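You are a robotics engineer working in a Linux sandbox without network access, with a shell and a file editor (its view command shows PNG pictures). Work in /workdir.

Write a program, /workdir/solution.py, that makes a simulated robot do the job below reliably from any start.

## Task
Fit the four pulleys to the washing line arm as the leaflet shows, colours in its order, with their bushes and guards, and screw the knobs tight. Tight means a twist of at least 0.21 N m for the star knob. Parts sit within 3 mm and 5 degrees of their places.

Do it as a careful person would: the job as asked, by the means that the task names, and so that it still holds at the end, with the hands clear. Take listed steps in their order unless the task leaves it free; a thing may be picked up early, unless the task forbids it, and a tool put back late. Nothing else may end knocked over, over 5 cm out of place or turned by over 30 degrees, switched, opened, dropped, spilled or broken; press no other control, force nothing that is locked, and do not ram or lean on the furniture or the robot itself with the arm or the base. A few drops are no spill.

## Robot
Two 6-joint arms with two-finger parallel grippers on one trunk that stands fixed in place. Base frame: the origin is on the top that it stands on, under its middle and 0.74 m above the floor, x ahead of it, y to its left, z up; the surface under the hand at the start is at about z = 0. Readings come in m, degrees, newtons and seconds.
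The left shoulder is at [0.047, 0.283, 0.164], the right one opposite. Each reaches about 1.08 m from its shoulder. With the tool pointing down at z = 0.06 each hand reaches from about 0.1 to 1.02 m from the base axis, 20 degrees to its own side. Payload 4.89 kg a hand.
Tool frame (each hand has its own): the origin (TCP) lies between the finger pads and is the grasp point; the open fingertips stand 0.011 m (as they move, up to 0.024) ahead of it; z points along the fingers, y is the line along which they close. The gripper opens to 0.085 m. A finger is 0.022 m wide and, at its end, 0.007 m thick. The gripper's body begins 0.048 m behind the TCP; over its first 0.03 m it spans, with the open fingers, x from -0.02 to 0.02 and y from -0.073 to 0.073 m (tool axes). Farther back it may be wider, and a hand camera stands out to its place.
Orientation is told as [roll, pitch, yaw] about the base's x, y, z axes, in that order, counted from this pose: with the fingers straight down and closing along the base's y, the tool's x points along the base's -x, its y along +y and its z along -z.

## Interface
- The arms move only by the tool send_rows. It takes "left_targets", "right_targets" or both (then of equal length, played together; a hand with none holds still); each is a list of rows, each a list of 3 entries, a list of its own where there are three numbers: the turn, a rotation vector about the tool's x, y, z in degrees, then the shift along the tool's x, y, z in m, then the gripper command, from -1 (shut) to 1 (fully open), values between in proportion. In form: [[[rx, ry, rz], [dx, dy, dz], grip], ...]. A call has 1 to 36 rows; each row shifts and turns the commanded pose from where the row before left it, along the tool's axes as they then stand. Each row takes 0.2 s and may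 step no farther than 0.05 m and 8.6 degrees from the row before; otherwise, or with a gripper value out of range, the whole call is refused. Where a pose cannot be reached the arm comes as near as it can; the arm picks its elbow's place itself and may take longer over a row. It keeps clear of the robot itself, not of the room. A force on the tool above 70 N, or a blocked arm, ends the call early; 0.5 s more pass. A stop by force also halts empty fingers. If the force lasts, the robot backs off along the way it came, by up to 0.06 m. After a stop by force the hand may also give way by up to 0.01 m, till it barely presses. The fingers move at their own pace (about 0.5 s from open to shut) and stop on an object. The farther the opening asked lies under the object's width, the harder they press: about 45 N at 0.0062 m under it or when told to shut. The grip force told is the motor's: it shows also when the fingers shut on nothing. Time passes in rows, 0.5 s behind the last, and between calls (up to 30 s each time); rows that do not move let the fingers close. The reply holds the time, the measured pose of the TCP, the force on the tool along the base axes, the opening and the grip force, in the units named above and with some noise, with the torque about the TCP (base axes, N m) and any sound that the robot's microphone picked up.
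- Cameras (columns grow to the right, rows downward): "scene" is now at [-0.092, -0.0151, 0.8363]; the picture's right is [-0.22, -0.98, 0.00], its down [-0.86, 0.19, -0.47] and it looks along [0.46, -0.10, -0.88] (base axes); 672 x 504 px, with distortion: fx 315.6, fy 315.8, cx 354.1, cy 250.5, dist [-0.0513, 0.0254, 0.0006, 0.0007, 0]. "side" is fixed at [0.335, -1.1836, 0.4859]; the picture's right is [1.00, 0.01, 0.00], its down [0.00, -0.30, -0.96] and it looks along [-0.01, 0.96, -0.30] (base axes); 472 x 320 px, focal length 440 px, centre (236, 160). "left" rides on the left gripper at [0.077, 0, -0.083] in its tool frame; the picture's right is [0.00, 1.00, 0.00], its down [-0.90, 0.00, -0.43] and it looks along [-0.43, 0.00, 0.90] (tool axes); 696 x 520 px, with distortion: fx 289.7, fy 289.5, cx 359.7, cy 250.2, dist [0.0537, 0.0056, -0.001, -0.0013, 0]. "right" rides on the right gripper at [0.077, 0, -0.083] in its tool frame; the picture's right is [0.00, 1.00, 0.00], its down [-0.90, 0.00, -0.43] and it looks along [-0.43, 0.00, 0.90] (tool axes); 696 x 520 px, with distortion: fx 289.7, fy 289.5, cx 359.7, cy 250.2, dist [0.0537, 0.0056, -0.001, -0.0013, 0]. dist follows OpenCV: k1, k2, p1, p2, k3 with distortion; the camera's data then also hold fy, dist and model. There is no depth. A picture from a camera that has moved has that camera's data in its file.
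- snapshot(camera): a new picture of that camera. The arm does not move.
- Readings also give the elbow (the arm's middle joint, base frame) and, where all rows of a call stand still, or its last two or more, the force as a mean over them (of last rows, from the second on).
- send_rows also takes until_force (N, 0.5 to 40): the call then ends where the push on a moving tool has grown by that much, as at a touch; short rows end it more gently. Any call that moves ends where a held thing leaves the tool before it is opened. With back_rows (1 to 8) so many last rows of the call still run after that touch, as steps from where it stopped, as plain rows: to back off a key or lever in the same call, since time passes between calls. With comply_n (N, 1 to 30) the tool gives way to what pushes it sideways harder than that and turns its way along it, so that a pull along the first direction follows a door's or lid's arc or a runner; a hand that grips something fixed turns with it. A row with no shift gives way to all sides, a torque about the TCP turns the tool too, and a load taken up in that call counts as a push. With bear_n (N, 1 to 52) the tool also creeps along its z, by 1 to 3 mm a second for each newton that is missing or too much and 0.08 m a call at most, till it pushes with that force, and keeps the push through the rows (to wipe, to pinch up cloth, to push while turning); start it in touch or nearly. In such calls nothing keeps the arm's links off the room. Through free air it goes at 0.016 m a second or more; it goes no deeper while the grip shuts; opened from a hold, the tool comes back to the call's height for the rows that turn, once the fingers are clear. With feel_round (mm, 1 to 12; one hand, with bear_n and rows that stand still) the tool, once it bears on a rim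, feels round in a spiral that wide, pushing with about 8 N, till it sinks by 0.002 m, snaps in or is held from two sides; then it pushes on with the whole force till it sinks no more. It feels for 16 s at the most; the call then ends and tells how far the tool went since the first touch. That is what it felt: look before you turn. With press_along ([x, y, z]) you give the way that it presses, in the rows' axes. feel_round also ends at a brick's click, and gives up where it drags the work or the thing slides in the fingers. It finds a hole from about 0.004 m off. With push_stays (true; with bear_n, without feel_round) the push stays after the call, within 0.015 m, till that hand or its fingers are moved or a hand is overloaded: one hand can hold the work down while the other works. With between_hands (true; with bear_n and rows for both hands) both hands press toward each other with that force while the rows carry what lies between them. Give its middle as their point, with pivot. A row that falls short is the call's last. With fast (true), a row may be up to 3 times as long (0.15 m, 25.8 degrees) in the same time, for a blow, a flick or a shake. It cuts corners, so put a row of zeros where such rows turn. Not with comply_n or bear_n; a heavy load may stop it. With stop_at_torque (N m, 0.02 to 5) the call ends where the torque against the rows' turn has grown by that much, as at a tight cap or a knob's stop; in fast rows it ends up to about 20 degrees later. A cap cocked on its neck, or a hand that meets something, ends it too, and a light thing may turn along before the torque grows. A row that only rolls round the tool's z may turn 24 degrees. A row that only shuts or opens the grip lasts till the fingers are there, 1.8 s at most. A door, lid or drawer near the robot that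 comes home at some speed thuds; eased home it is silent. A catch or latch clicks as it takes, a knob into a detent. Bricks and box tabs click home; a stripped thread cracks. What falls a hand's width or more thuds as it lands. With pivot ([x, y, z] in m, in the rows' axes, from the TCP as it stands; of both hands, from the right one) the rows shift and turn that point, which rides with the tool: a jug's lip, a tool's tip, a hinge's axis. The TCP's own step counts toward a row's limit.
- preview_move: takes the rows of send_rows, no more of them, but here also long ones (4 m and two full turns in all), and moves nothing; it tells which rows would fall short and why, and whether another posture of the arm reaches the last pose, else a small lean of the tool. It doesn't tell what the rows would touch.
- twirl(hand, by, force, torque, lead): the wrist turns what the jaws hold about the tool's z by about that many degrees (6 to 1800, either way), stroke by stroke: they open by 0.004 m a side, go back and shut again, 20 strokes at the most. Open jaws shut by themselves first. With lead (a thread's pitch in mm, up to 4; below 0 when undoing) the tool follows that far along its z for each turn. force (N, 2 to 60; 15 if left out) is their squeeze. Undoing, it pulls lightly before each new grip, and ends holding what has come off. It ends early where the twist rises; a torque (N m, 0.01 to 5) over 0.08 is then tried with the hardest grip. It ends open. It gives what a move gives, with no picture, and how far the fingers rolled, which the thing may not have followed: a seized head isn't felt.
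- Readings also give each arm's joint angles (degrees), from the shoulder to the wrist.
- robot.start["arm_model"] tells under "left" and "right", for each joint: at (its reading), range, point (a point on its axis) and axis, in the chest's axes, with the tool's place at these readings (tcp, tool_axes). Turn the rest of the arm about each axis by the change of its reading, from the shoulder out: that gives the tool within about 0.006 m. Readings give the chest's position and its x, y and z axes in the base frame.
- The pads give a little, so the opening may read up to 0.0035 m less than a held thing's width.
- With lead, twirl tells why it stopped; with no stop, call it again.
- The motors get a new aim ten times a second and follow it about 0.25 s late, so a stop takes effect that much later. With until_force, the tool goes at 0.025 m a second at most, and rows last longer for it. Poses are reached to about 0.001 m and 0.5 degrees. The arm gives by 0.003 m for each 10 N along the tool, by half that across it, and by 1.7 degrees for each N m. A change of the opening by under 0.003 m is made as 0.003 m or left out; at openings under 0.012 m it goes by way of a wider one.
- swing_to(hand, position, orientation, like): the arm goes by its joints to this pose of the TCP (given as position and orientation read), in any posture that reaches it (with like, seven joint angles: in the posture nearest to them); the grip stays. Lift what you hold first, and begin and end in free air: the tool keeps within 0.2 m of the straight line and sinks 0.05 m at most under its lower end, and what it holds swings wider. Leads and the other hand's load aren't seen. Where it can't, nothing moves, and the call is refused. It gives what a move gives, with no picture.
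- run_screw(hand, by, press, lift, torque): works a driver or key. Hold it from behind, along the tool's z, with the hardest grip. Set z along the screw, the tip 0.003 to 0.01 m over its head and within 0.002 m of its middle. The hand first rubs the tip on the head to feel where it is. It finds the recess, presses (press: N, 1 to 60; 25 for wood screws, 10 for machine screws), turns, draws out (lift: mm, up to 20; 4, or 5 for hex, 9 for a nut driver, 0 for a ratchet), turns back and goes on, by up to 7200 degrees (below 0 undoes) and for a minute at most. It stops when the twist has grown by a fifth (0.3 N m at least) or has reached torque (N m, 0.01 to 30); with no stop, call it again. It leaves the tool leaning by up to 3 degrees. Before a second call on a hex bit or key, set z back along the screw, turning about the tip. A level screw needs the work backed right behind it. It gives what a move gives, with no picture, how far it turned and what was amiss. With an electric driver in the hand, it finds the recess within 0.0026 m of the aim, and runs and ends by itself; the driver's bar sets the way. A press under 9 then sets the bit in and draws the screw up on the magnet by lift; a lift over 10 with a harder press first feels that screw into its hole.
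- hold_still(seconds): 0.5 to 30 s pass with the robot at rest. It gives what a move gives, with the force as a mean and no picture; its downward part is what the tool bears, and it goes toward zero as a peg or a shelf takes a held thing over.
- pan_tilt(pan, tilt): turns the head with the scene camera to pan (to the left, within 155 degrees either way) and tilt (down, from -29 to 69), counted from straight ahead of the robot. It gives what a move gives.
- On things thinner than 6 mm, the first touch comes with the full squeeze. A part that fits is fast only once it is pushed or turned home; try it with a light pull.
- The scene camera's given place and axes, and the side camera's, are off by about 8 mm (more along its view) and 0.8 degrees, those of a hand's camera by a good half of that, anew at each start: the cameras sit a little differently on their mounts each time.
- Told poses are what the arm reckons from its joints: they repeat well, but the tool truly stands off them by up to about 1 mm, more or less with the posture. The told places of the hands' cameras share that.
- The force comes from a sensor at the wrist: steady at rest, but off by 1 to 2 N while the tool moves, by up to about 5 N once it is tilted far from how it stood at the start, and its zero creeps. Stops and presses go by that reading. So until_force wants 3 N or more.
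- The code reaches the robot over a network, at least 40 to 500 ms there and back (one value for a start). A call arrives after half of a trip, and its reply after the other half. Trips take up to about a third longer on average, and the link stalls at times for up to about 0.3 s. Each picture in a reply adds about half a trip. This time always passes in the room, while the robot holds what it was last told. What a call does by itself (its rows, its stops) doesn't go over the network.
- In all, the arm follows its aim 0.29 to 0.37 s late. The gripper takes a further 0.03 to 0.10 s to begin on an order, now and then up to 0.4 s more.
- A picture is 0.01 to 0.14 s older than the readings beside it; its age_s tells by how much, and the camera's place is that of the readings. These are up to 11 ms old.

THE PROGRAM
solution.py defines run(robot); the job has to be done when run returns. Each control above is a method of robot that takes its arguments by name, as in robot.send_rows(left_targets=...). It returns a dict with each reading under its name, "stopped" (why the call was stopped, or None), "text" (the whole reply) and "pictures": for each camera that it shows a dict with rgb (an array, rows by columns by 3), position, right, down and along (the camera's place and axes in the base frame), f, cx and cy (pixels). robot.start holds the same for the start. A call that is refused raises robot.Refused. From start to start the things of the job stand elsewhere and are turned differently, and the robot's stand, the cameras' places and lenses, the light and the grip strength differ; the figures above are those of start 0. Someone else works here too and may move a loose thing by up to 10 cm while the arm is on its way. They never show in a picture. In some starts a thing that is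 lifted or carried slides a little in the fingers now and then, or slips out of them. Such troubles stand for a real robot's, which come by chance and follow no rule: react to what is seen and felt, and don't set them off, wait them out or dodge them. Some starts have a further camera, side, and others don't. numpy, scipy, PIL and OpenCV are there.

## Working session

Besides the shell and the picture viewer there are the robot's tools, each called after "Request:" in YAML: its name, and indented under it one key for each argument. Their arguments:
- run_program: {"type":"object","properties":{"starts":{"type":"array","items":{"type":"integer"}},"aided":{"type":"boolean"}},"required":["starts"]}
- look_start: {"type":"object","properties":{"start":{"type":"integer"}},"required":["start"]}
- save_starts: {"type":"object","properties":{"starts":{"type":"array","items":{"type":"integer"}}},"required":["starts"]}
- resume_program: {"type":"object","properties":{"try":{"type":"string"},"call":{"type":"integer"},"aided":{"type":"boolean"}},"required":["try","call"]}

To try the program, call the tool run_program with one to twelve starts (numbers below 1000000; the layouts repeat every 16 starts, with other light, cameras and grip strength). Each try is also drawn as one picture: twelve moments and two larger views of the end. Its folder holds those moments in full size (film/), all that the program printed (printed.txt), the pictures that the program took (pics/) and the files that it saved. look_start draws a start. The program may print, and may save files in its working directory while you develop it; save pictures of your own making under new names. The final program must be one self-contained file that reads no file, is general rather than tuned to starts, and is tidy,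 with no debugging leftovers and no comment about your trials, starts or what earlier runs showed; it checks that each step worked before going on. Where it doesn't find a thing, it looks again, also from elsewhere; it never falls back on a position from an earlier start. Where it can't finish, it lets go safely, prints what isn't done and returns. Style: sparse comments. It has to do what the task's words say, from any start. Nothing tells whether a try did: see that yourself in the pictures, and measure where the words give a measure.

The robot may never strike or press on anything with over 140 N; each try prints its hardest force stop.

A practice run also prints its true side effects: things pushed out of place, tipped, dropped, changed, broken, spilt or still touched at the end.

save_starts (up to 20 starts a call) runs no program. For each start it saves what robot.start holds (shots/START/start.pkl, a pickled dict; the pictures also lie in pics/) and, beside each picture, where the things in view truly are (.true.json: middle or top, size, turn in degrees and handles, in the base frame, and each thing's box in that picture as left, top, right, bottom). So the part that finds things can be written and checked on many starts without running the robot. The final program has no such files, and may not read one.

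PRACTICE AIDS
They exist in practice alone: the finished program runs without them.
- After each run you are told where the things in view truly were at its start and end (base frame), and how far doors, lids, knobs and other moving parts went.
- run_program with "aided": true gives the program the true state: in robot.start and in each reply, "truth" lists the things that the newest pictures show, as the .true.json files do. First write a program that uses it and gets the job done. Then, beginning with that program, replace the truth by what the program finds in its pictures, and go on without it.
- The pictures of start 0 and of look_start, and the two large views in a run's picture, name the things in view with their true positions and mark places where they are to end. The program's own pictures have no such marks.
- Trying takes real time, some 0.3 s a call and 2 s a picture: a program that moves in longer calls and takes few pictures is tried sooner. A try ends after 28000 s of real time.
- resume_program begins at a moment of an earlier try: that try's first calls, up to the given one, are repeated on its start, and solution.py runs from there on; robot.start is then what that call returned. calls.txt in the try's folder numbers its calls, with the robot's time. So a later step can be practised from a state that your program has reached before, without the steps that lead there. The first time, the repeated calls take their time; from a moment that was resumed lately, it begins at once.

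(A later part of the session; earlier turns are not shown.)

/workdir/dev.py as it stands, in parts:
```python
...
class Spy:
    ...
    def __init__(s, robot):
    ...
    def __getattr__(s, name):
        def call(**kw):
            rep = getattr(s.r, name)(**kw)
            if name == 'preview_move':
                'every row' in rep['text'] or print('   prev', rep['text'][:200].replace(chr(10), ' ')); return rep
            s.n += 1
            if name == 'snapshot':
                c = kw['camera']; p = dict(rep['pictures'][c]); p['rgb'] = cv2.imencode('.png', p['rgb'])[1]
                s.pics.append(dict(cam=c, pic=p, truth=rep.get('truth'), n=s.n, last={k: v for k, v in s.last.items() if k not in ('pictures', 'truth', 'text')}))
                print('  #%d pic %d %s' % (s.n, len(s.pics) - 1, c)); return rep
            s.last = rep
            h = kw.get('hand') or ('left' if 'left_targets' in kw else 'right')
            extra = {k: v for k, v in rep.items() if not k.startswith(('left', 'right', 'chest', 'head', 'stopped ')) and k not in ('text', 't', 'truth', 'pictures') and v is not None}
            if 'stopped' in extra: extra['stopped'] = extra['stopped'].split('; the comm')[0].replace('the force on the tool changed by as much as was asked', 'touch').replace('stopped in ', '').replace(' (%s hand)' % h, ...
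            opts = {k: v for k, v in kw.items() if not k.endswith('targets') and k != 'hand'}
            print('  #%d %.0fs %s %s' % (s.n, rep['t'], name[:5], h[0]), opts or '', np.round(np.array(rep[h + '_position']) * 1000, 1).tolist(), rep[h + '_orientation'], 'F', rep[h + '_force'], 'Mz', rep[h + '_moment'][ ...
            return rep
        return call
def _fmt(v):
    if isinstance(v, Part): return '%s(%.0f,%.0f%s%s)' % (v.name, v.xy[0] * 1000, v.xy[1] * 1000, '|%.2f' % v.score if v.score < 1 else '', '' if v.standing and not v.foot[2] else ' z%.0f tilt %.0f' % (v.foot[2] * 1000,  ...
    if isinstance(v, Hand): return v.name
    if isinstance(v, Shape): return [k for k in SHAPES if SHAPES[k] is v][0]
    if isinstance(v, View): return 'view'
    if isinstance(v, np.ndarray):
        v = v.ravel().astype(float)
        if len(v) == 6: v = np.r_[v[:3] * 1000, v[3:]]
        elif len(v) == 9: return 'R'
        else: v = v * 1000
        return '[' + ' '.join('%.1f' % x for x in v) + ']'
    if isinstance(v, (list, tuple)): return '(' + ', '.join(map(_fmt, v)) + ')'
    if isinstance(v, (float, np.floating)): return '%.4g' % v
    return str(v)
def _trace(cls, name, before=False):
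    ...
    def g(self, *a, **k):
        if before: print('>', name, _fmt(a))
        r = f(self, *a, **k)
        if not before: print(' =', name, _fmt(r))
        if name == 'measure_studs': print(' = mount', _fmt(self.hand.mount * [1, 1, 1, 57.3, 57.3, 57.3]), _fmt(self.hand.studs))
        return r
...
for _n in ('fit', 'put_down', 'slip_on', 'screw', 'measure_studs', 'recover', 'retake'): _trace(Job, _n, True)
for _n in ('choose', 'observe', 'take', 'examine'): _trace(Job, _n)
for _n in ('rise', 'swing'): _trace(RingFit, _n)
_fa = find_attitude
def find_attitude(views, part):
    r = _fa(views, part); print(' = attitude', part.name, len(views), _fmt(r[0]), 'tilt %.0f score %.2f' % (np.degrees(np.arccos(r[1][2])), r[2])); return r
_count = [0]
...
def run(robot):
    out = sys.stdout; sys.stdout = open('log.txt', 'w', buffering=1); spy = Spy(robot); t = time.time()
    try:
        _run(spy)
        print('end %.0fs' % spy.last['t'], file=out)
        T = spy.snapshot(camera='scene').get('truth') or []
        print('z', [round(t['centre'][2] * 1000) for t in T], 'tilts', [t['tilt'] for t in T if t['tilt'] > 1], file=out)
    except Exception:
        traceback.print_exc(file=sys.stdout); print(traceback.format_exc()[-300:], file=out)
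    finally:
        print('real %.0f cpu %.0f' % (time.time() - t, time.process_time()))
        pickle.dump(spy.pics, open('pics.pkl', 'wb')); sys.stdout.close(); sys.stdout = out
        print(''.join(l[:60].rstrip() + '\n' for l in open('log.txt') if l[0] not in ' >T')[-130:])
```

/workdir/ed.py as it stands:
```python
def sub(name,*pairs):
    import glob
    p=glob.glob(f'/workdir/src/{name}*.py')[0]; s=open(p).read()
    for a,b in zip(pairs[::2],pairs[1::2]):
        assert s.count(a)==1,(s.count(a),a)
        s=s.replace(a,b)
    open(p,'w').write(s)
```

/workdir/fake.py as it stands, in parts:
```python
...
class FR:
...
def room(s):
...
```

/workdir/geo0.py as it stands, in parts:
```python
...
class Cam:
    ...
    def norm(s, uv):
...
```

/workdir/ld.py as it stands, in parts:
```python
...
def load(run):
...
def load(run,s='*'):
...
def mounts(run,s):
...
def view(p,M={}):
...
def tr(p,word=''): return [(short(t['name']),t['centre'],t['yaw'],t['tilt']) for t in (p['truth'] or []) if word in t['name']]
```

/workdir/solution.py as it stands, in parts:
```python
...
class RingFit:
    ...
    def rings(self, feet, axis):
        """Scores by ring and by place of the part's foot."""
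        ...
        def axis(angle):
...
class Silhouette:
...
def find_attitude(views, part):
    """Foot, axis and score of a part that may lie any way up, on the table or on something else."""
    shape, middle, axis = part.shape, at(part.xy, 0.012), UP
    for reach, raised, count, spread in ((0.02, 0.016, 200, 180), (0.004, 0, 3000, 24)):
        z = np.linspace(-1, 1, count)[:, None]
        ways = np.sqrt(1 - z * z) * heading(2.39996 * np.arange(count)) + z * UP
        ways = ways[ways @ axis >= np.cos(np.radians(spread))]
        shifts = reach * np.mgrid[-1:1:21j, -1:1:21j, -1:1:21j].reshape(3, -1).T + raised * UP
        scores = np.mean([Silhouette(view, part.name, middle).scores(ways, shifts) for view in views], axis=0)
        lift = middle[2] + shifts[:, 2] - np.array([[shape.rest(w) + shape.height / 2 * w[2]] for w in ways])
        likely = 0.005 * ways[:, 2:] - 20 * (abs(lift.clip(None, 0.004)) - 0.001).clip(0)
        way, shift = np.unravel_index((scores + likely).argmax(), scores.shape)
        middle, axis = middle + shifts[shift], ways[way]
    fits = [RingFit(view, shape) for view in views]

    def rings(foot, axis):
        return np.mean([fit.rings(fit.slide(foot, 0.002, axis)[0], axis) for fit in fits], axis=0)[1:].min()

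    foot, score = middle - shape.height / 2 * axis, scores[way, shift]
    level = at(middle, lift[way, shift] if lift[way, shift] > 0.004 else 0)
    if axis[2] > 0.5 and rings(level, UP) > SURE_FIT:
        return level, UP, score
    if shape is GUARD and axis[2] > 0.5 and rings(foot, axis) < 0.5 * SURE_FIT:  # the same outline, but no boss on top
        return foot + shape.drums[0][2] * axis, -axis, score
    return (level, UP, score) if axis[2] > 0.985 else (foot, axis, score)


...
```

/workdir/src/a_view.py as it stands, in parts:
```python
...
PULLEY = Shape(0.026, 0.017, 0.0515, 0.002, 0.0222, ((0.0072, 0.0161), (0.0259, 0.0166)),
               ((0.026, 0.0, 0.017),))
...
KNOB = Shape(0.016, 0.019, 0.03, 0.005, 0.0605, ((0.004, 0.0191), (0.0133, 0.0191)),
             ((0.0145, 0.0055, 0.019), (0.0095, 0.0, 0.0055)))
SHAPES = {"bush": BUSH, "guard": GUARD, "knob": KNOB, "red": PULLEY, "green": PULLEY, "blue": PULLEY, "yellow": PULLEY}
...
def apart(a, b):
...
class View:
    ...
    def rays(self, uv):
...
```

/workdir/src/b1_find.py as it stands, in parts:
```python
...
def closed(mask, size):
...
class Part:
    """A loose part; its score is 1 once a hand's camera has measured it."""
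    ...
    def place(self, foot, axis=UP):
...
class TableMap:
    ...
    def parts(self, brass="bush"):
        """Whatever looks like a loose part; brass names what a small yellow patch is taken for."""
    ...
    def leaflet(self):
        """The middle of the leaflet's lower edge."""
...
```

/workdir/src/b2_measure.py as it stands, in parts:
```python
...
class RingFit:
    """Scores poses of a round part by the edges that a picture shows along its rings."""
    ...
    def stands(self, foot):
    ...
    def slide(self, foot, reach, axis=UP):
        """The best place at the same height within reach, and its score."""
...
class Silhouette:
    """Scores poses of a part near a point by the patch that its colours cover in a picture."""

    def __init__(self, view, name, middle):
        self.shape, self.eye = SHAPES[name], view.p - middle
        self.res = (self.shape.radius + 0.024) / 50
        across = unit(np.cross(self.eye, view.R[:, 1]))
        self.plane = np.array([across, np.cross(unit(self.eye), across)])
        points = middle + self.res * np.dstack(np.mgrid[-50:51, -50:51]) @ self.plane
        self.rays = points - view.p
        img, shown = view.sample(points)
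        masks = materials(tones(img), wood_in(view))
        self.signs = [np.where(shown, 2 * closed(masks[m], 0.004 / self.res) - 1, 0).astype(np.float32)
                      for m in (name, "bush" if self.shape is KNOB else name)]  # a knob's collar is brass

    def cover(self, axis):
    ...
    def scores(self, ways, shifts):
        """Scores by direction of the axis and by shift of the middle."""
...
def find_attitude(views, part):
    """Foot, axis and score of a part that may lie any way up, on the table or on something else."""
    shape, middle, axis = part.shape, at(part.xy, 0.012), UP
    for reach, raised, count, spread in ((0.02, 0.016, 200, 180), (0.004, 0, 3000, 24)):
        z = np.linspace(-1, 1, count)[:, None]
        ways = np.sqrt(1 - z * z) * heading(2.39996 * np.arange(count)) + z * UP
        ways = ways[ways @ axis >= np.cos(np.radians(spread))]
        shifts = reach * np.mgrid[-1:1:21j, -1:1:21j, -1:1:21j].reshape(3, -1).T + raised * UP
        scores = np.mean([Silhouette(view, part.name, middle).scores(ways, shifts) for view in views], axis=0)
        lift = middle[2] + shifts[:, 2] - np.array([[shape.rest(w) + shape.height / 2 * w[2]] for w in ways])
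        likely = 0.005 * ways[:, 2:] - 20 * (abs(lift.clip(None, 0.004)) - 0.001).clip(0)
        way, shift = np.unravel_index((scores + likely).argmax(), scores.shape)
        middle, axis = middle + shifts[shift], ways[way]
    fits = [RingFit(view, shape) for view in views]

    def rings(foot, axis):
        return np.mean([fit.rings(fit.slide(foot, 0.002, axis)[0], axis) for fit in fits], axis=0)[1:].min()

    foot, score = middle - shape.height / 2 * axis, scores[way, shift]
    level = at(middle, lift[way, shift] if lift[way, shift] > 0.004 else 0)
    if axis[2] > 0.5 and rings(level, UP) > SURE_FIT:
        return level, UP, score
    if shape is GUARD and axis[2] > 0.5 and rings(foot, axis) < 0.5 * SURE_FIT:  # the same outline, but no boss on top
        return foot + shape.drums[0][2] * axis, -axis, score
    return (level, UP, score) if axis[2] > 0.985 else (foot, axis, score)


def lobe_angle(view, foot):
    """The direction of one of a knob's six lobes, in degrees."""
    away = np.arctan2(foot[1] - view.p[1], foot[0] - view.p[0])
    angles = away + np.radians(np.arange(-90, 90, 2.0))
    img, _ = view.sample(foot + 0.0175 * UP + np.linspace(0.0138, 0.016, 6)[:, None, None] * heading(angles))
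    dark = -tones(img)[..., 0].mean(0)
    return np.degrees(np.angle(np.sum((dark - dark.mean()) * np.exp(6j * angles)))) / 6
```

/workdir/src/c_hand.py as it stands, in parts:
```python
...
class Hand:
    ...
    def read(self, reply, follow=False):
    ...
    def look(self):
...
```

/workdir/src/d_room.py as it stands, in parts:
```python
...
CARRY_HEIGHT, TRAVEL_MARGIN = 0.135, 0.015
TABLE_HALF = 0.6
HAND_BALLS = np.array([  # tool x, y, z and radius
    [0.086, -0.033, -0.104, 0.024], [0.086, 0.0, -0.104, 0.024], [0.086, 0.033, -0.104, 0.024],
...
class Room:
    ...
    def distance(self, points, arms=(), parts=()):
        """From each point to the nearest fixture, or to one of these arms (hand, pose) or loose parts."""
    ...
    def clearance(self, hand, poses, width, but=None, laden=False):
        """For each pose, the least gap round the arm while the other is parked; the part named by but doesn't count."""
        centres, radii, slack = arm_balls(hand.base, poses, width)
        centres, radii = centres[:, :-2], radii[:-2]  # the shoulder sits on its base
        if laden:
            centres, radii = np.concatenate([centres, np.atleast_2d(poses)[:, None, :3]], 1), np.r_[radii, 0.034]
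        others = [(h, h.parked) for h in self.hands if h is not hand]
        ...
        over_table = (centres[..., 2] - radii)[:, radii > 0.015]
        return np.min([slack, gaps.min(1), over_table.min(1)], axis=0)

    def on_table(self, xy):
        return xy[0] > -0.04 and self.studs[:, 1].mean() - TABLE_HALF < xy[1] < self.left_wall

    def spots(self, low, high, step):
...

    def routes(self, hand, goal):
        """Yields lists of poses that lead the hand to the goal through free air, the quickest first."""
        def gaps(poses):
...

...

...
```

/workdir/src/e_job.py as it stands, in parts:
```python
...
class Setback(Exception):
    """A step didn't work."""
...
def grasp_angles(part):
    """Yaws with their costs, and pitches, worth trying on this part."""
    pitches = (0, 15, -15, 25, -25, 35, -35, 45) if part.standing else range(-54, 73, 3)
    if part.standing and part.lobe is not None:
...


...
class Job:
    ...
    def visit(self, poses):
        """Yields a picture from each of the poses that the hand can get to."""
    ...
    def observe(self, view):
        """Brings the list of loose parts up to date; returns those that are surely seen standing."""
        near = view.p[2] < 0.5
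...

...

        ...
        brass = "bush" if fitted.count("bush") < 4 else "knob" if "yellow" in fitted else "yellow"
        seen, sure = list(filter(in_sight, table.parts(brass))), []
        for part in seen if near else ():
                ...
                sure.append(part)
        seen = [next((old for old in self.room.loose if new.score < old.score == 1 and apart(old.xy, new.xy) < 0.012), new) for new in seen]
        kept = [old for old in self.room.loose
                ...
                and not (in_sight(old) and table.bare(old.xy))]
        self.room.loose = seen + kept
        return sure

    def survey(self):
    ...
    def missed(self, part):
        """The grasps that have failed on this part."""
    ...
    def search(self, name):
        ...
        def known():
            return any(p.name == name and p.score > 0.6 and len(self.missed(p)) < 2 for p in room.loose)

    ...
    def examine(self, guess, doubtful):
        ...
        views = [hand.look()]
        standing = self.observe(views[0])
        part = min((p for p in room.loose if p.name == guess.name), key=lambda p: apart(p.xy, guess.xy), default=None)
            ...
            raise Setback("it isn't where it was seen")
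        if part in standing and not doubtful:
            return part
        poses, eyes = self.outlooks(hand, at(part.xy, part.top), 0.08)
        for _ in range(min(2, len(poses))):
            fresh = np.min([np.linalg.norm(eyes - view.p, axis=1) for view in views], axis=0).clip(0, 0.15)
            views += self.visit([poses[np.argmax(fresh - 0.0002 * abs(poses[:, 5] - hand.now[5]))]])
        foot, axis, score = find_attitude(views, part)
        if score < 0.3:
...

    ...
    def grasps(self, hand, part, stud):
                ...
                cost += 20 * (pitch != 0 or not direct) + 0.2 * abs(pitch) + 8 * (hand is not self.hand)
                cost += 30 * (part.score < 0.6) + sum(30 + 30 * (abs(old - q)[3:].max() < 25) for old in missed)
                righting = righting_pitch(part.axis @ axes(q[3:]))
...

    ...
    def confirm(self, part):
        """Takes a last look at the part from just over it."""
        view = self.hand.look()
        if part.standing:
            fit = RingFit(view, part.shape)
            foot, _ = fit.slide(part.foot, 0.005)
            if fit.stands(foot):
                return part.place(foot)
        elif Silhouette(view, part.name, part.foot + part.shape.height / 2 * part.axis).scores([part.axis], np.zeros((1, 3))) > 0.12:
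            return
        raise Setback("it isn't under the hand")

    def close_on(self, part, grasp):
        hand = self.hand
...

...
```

View /workdir/v/a.png

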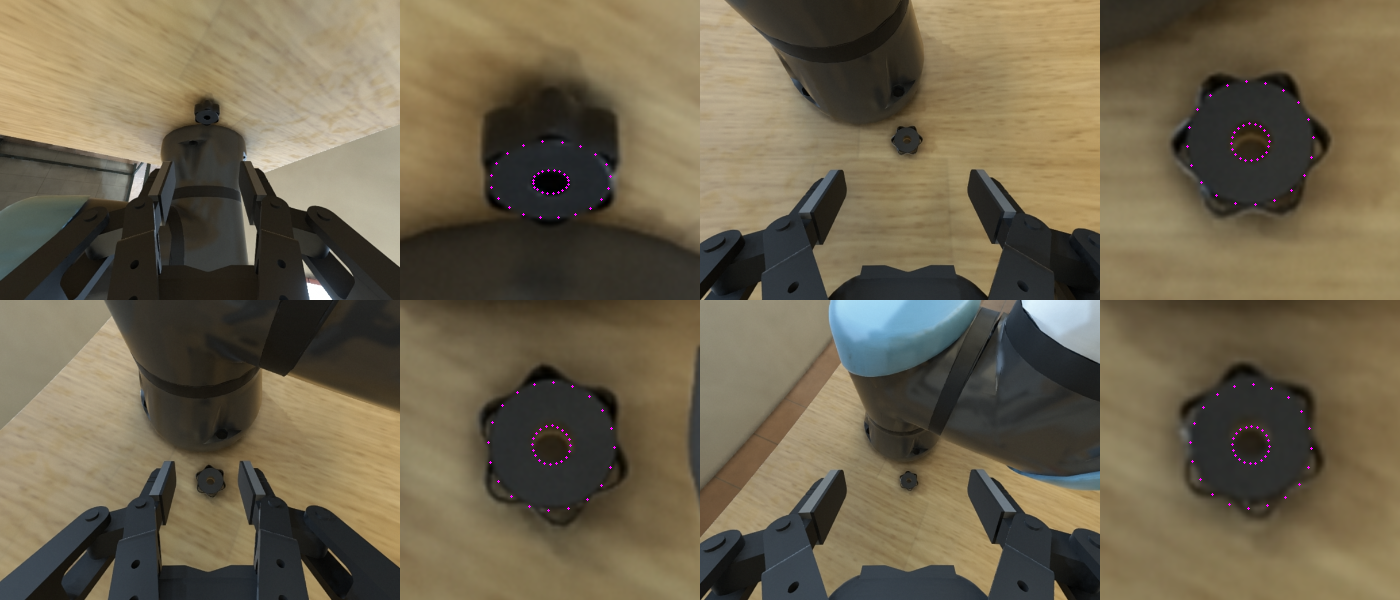

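```bash
cd /workdir && cat > t.py <<'E'
from ed import sub
sub('b2','''    def __init__(self, view, name, middle):
''','''    def __init__(self, view, name, middle, room):
''',
'''        self.signs = [np.where(shown, 2 * closed(masks[m], 0.004 / self.res) - 1, 0).astype(np.float32)
                      for m in (name, "bush" if self.shape is KNOB else name)]  # a knob's collar is brass
''','''        fixed, self.signs = room.backdrop(view.p, self.rays) & shown, []
        for material in (name, "bush" if self.shape is KNOB else name):  # a knob's collar is brass
            mask = closed(masks[material], 0.004 / self.res)
            alike = fixed * mask[fixed].sum() / max(fixed.sum(), 1)
            self.signs.append((shown * (mask * (2 - alike) - 1)).astype(np.float32))
''',
'def find_attitude(views, part):','def find_attitude(views, part, room):',
'''    for reach, raised, count, spread in ((0.02, 0.016, 200, 180), (0.004, 0, 3000, 24)):
''','''    propped = room.distance(middle, parts=[p for p in room.loose if p is not part]) < 0.5 * shape.radius + 0.01
    for reach, raised, count, spread in ((0.02, 0.016, 200, 180), (0.004, 0, 3000, 24)):
''',
'Silhouette(view, part.name, middle).scores','Silhouette(view, part.name, middle, room).scores',
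'lift.clip(None, 0.004)','lift.clip(None, 0.004 if propped else 1)',
'fit.slide(foot, 0.002, axis)[0], axis)','fit.slide(foot, 0.003, axis)[0], axis)',
'''np.exp(6j * angles)))) / 6
''','''np.exp(6j * angles)))) / 6


def seen_standing(view, part, reach=0.008):
    """Whether the picture shows the part upright near its place, which is then corrected."""
    fit = RingFit(view, part.shape)
    foot, _ = fit.slide(part.foot, reach)
    if not fit.stands(foot):
        return False
    part.place(foot)
    part.score, part.lobe = 1.0, lobe_angle(view, foot) if part.shape is KNOB else None
    return True
''')
sub('d_','''        return xy[0] > -0.04 and self.studs[:, 1].mean() - TABLE_HALF < xy[1] < self.left_wall
''','''        return -0.04 < xy[0] < self.leaflet[0][0] + 0.15 and abs(xy[1] - self.studs[:, 1].mean()) < TABLE_HALF
''',
'''    def routes(self''','''    def backdrop(self, eye, rays):
        """Which rays of a grid meet a fixture on their last stretch to the table."""
        few = rays[::4, ::4]
        points = eye + few * np.divide.outer(np.linspace(0, 0.07, 24) - eye[2], few[..., 2:].clip(None, -1e-3))
        return cv2.resize(self.distance(points).min(0), rays.shape[1::-1]) < 0.002

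    def routes(self''',
'''        return np.min([slack, gaps.min(1), over_table.min(1)], axis=0)
''','''        tips = centres[:, radii < 0.01, :2]
        off_bases = [np.linalg.norm(tips - h.base[:2], axis=2).min(1) - BASE_KEEP_OUT for h in self.hands]
        return np.min([slack, gaps.min(1), over_table.min(1)] + off_bases, axis=0)
''','TABLE_HALF = 0.6\n','TABLE_HALF, BASE_KEEP_OUT = 0.6, 0.096\n')
s=open('src/e_job.py').read()
sub('e_','(0, 15, -15, 25, -25, 35, -35, 45)','(0, 15, -15, 25, -25, 35, -35, 45, 55, 62)',
'''"""Brings the list of loose parts up to date; returns those that are surely seen standing."""''','''"""Brings the list of loose parts up to date."""''',
s[s.index('        seen, sure = list('):s.index('        seen = [next((old')],'''        seen = list(filter(in_sight, table.parts(brass)))
        for part in seen if near else ():
            seen_standing(view, part)
''','''        self.room.loose = seen + kept
        return sure
''','''        self.room.loose = seen + kept
''',
'p.score > 0.6 and len(self.missed(p)) < 2 for','p.score > 0.6 and len(self.missed(p)) < (5 if p.score == 1 else 1) for',
'standing = self.observe(views[0])','self.observe(views[0])',
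'if part in standing and not doubtful:','if not doubtful and seen_standing(views[0], part):',
'find_attitude(views, part)','find_attitude(views, part, room)',
'cost += 30 * (part.score < 0.6) +','cost += 400 * max(0, 0.8 - part.score) +',
s[s.index('        view = self.hand.look()\n        if part.standing:'):s.index('    def close_on')],'''        view = self.hand.look()
        if part.standing:
            there = seen_standing(view, part, 0.005)
        else:
            outline = Silhouette(view, part.name, part.foot + part.shape.height / 2 * part.axis, self.room)
            there = outline.scores([part.axis], np.zeros((1, 3))).item() > 0.12
        if not there:
            raise Setback("it isn't under the hand")

''')
E
python t.py; python - <<'E'
s=open('/workdir/dev.py').read()
s=s.replace("def find_attitude(views, part):\n    r = _fa(views, part)","def find_attitude(views, part, room):\n    r = _fa(views, part, room)").replace("for _n in ('choose', 'observe', 'take', 'examine')","for _n in ('choose', 'take', 'examine')")
s=s.replace("        if name == 'measure_studs':","        if name == 'choose': _rooms.append((_spy[0].n, pickle.dumps((self.room.studs, self.room.leaflet, self.room.left_wall, self.room.stacks, [(p.name, p.xy, p.score) for p in self.room.loose]))))\n        if name == 'measure_studs':")
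s=s.replace("def _fmt(v):","_rooms, _spy = [], []\ndef _fmt(v):").replace("t = time.time()\n","t = time.time(); _spy.append(spy)\n").replace("pickle.dump(spy.pics,","pickle.dump(_rooms, open('rooms.pkl', 'wb')); pickle.dump(spy.pics,").replace("[:200].replace(chr(10), ' ')","[30:130].replace(chr(10), ' ')")
open('/workdir/dev.py','w').write(s)
E
cat att.py; grep -h ' = choose' runs/01[234]*/log.txt | grep -o '[a-z]*([-0-9]*,[-0-9]*|[0-9.]*' | awk -F'[(|]' '{n[$1]++; if($3<0.8)l[$1]=l[$1]" "$3} END{for(k in n)print k,n[k],l[k]}' | cut -c1-400
```

```text
from ld import *
import sys
ims=[]
for run,s in zip(sys.argv[1::2],sys.argv[2::2]):
    P=load(int(run),s); M=mounts(int(run),s); G={}
    for p in P:
        if p['cam']=='scene' or p['last'][p['cam']+'_grasp_force']>5: continue
        pos=p['last'][p['cam']+'_position']
        for n,c,y,t in tr(p):
            if c[2]<0.03 and apart(c,pos)<0.03 and 0.08<pos[2]<0.16: G.setdefault((n,tuple(c),t),[]).append(p)
    for (n,c,t),ps in G.items():
        if t<5 and len(ps)<2: continue
        vs=[view(p,M) for p in ps[-3:]]; t0=time.time()
        foot,ax,sc=find_attitude(vs,Part(n,np.array(c[:2])+[.005,-.004],1)); sh=SHAPES[n]
        f=RingFit(vs[0],sh); ft,_=f.slide(at(c,0),0.008)
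        print(n,t,len(vs),'est %.0f'%np.degrees(np.arccos(ax[2])),np.round((foot+sh.height/2*ax-c)*1000,1),'%.2f'%sc,'%.1fs'%(time.time()-t0),'upright rings',f.rings(ft,UP).ravel().round(2))
        for v in vs[:2]:
            im=crop(v,foot,sh._replace(rings=[(r,h) for r,*e in sh.drums for h in e]),ax,half=sh.radius*2,px=250); ims.append((255*(im/255.)**0.7).astype(np.uint8))
mont(ims,'v/a.png',6,1.0)
guard 69  0.61 0.67 0.64
red 25 
yellow 69  0.65 0.65 0.62 0.66
bush 32  0.74 0.65 0.65 0.74 0.65 0.65
knob 32  0.61 0.55 0.55 0.41 0.60 0.71 0.51 0.42 0.63 0.55 0.44 0.70 0.53 0.42 0.61 0.74 0.48
green 3 
blue 15 
```

```bash
cd /workdir && cat >> fake.py <<'E'
def room_of(run,s):
    import re
    st,r,d=room(int(s)%16); r.loose=[]
    for l in open(f'/workdir/runs/{int(run):03d}_start{s}/log.txt'):
        if l.startswith(' = mount'): r.studs=np.array(re.findall(r'-?[\d.]+',l)[6:],float).reshape(4,2)/1000
    for h in r.hands: h.now=h.aim=h.parked
    return r
E
cat > att.py <<'E'
from fake import *
import sys
n_ok=0
for run in sys.argv[1:]:
  for f in sorted(glob.glob(f'runs/{run}/log.txt')):
    run_,s=f.split('/')[1].split('_start'); P=load(int(run_),s); M=mounts(int(run_),s); r=room_of(run_,s); k=0
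    for l in open(f):
        if ' pic ' in l: k=int(l.split()[2])
        if l.startswith(' = attitude'):
            import re
            n=l.split()[2]; x=np.array(re.findall(r'-?[\d.]+',l),float); ps=P[k+1-int(x[0]):k+1]
            T=[t for p in ps for t in tr(p,n) if apart(t[1],x[1:3]/1000)<.03]
            if not T or (T[-1][3]==0 and x[4]==0 and r.distance(np.array(T[-1][1]))>0.06): continue
            _,c,_,t=T[-1]; vs=[view(p,M) for p in ps]; t0=time.time()
            foot,ax,sc=find_attitude(vs,Part(n,np.array(c[:2])+[.005,-.004],1),r); sh=SHAPES[n]; e=(foot+sh.height/2*ax-c)*1000; est=np.degrees(np.arccos(ax[2]))
            if abs(e).max()<2.5 and (abs(est-t)<9 or sh is PULLEY and abs(180-est-t)<9): n_ok+=1
            else: print(s,n,t,len(vs),'was %d est %.0f'%(x[4],est),np.round(e,1),'%.2f'%sc,'%.1fs'%(time.time()-t0))
print('ok',n_ok)
E
python att.py '010*' '011*' & python att.py '014_start51' '013*'; wait; python plan0.py 3 7
```

```text
51 knob 0 2 was 17 est 0 [-2.6 -2.4 -0.5] 0.58 2.6s
51 knob 0 2 was 22 est 62 [-2.2 -2.4  5.6] 0.60 2.5s
ok 23
1 knob 0 3 was 7 est 0 [ 0.2 -2.8 -0.5] 0.81 3.5s
2 guard 180 3 was 176 est 165 [ 0.8  0.4 -0.9] 0.77 3.6s
ok 81
3 7s 
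7 14s 
```

```bash
cd /workdir && cat > t.py <<'E'
from ed import sub
sub('b2','if axis[2] > 0.5 and rings(level','if axis[2] > -0.5 and rings(level')
s=open('src/e_job.py').read()
sub('e_',s[s.index('        for _ in range(min(2, len(poses))):'):s.index('        foot, axis, score = find_att')],'''        tried = [views[0].p]
        while len(views) < 3 and len(tried) <= min(6, len(poses)):
            fresh = np.min([np.linalg.norm(eyes - eye, axis=1) for eye in tried], axis=0).clip(0, 0.15)
            best = np.argmax(fresh - 0.0002 * abs(poses[:, 5] - hand.now[5]))
            tried.append(eyes[best])
            views += self.visit([poses[best]])
''')
E
python t.py; python att.py '010*' '011*' & python att.py '014_start51'; wait; cat src/*.py dev.py > solution.py; python -m pyflakes solution.py 2>&1 | head -5
```

```text
51 knob 0 2 was 17 est 0 [-2.6 -2.4 -0.5] 0.58 2.5s
ok 7
1 knob 0 3 was 7 est 0 [ 0.2 -2.8 -0.5] 0.81 3.9s
2 guard 180 3 was 176 est 165 [ 0.8  0.4 -0.9] 0.77 3.8s
ok 81
python3.13: No module named pyflakes
```

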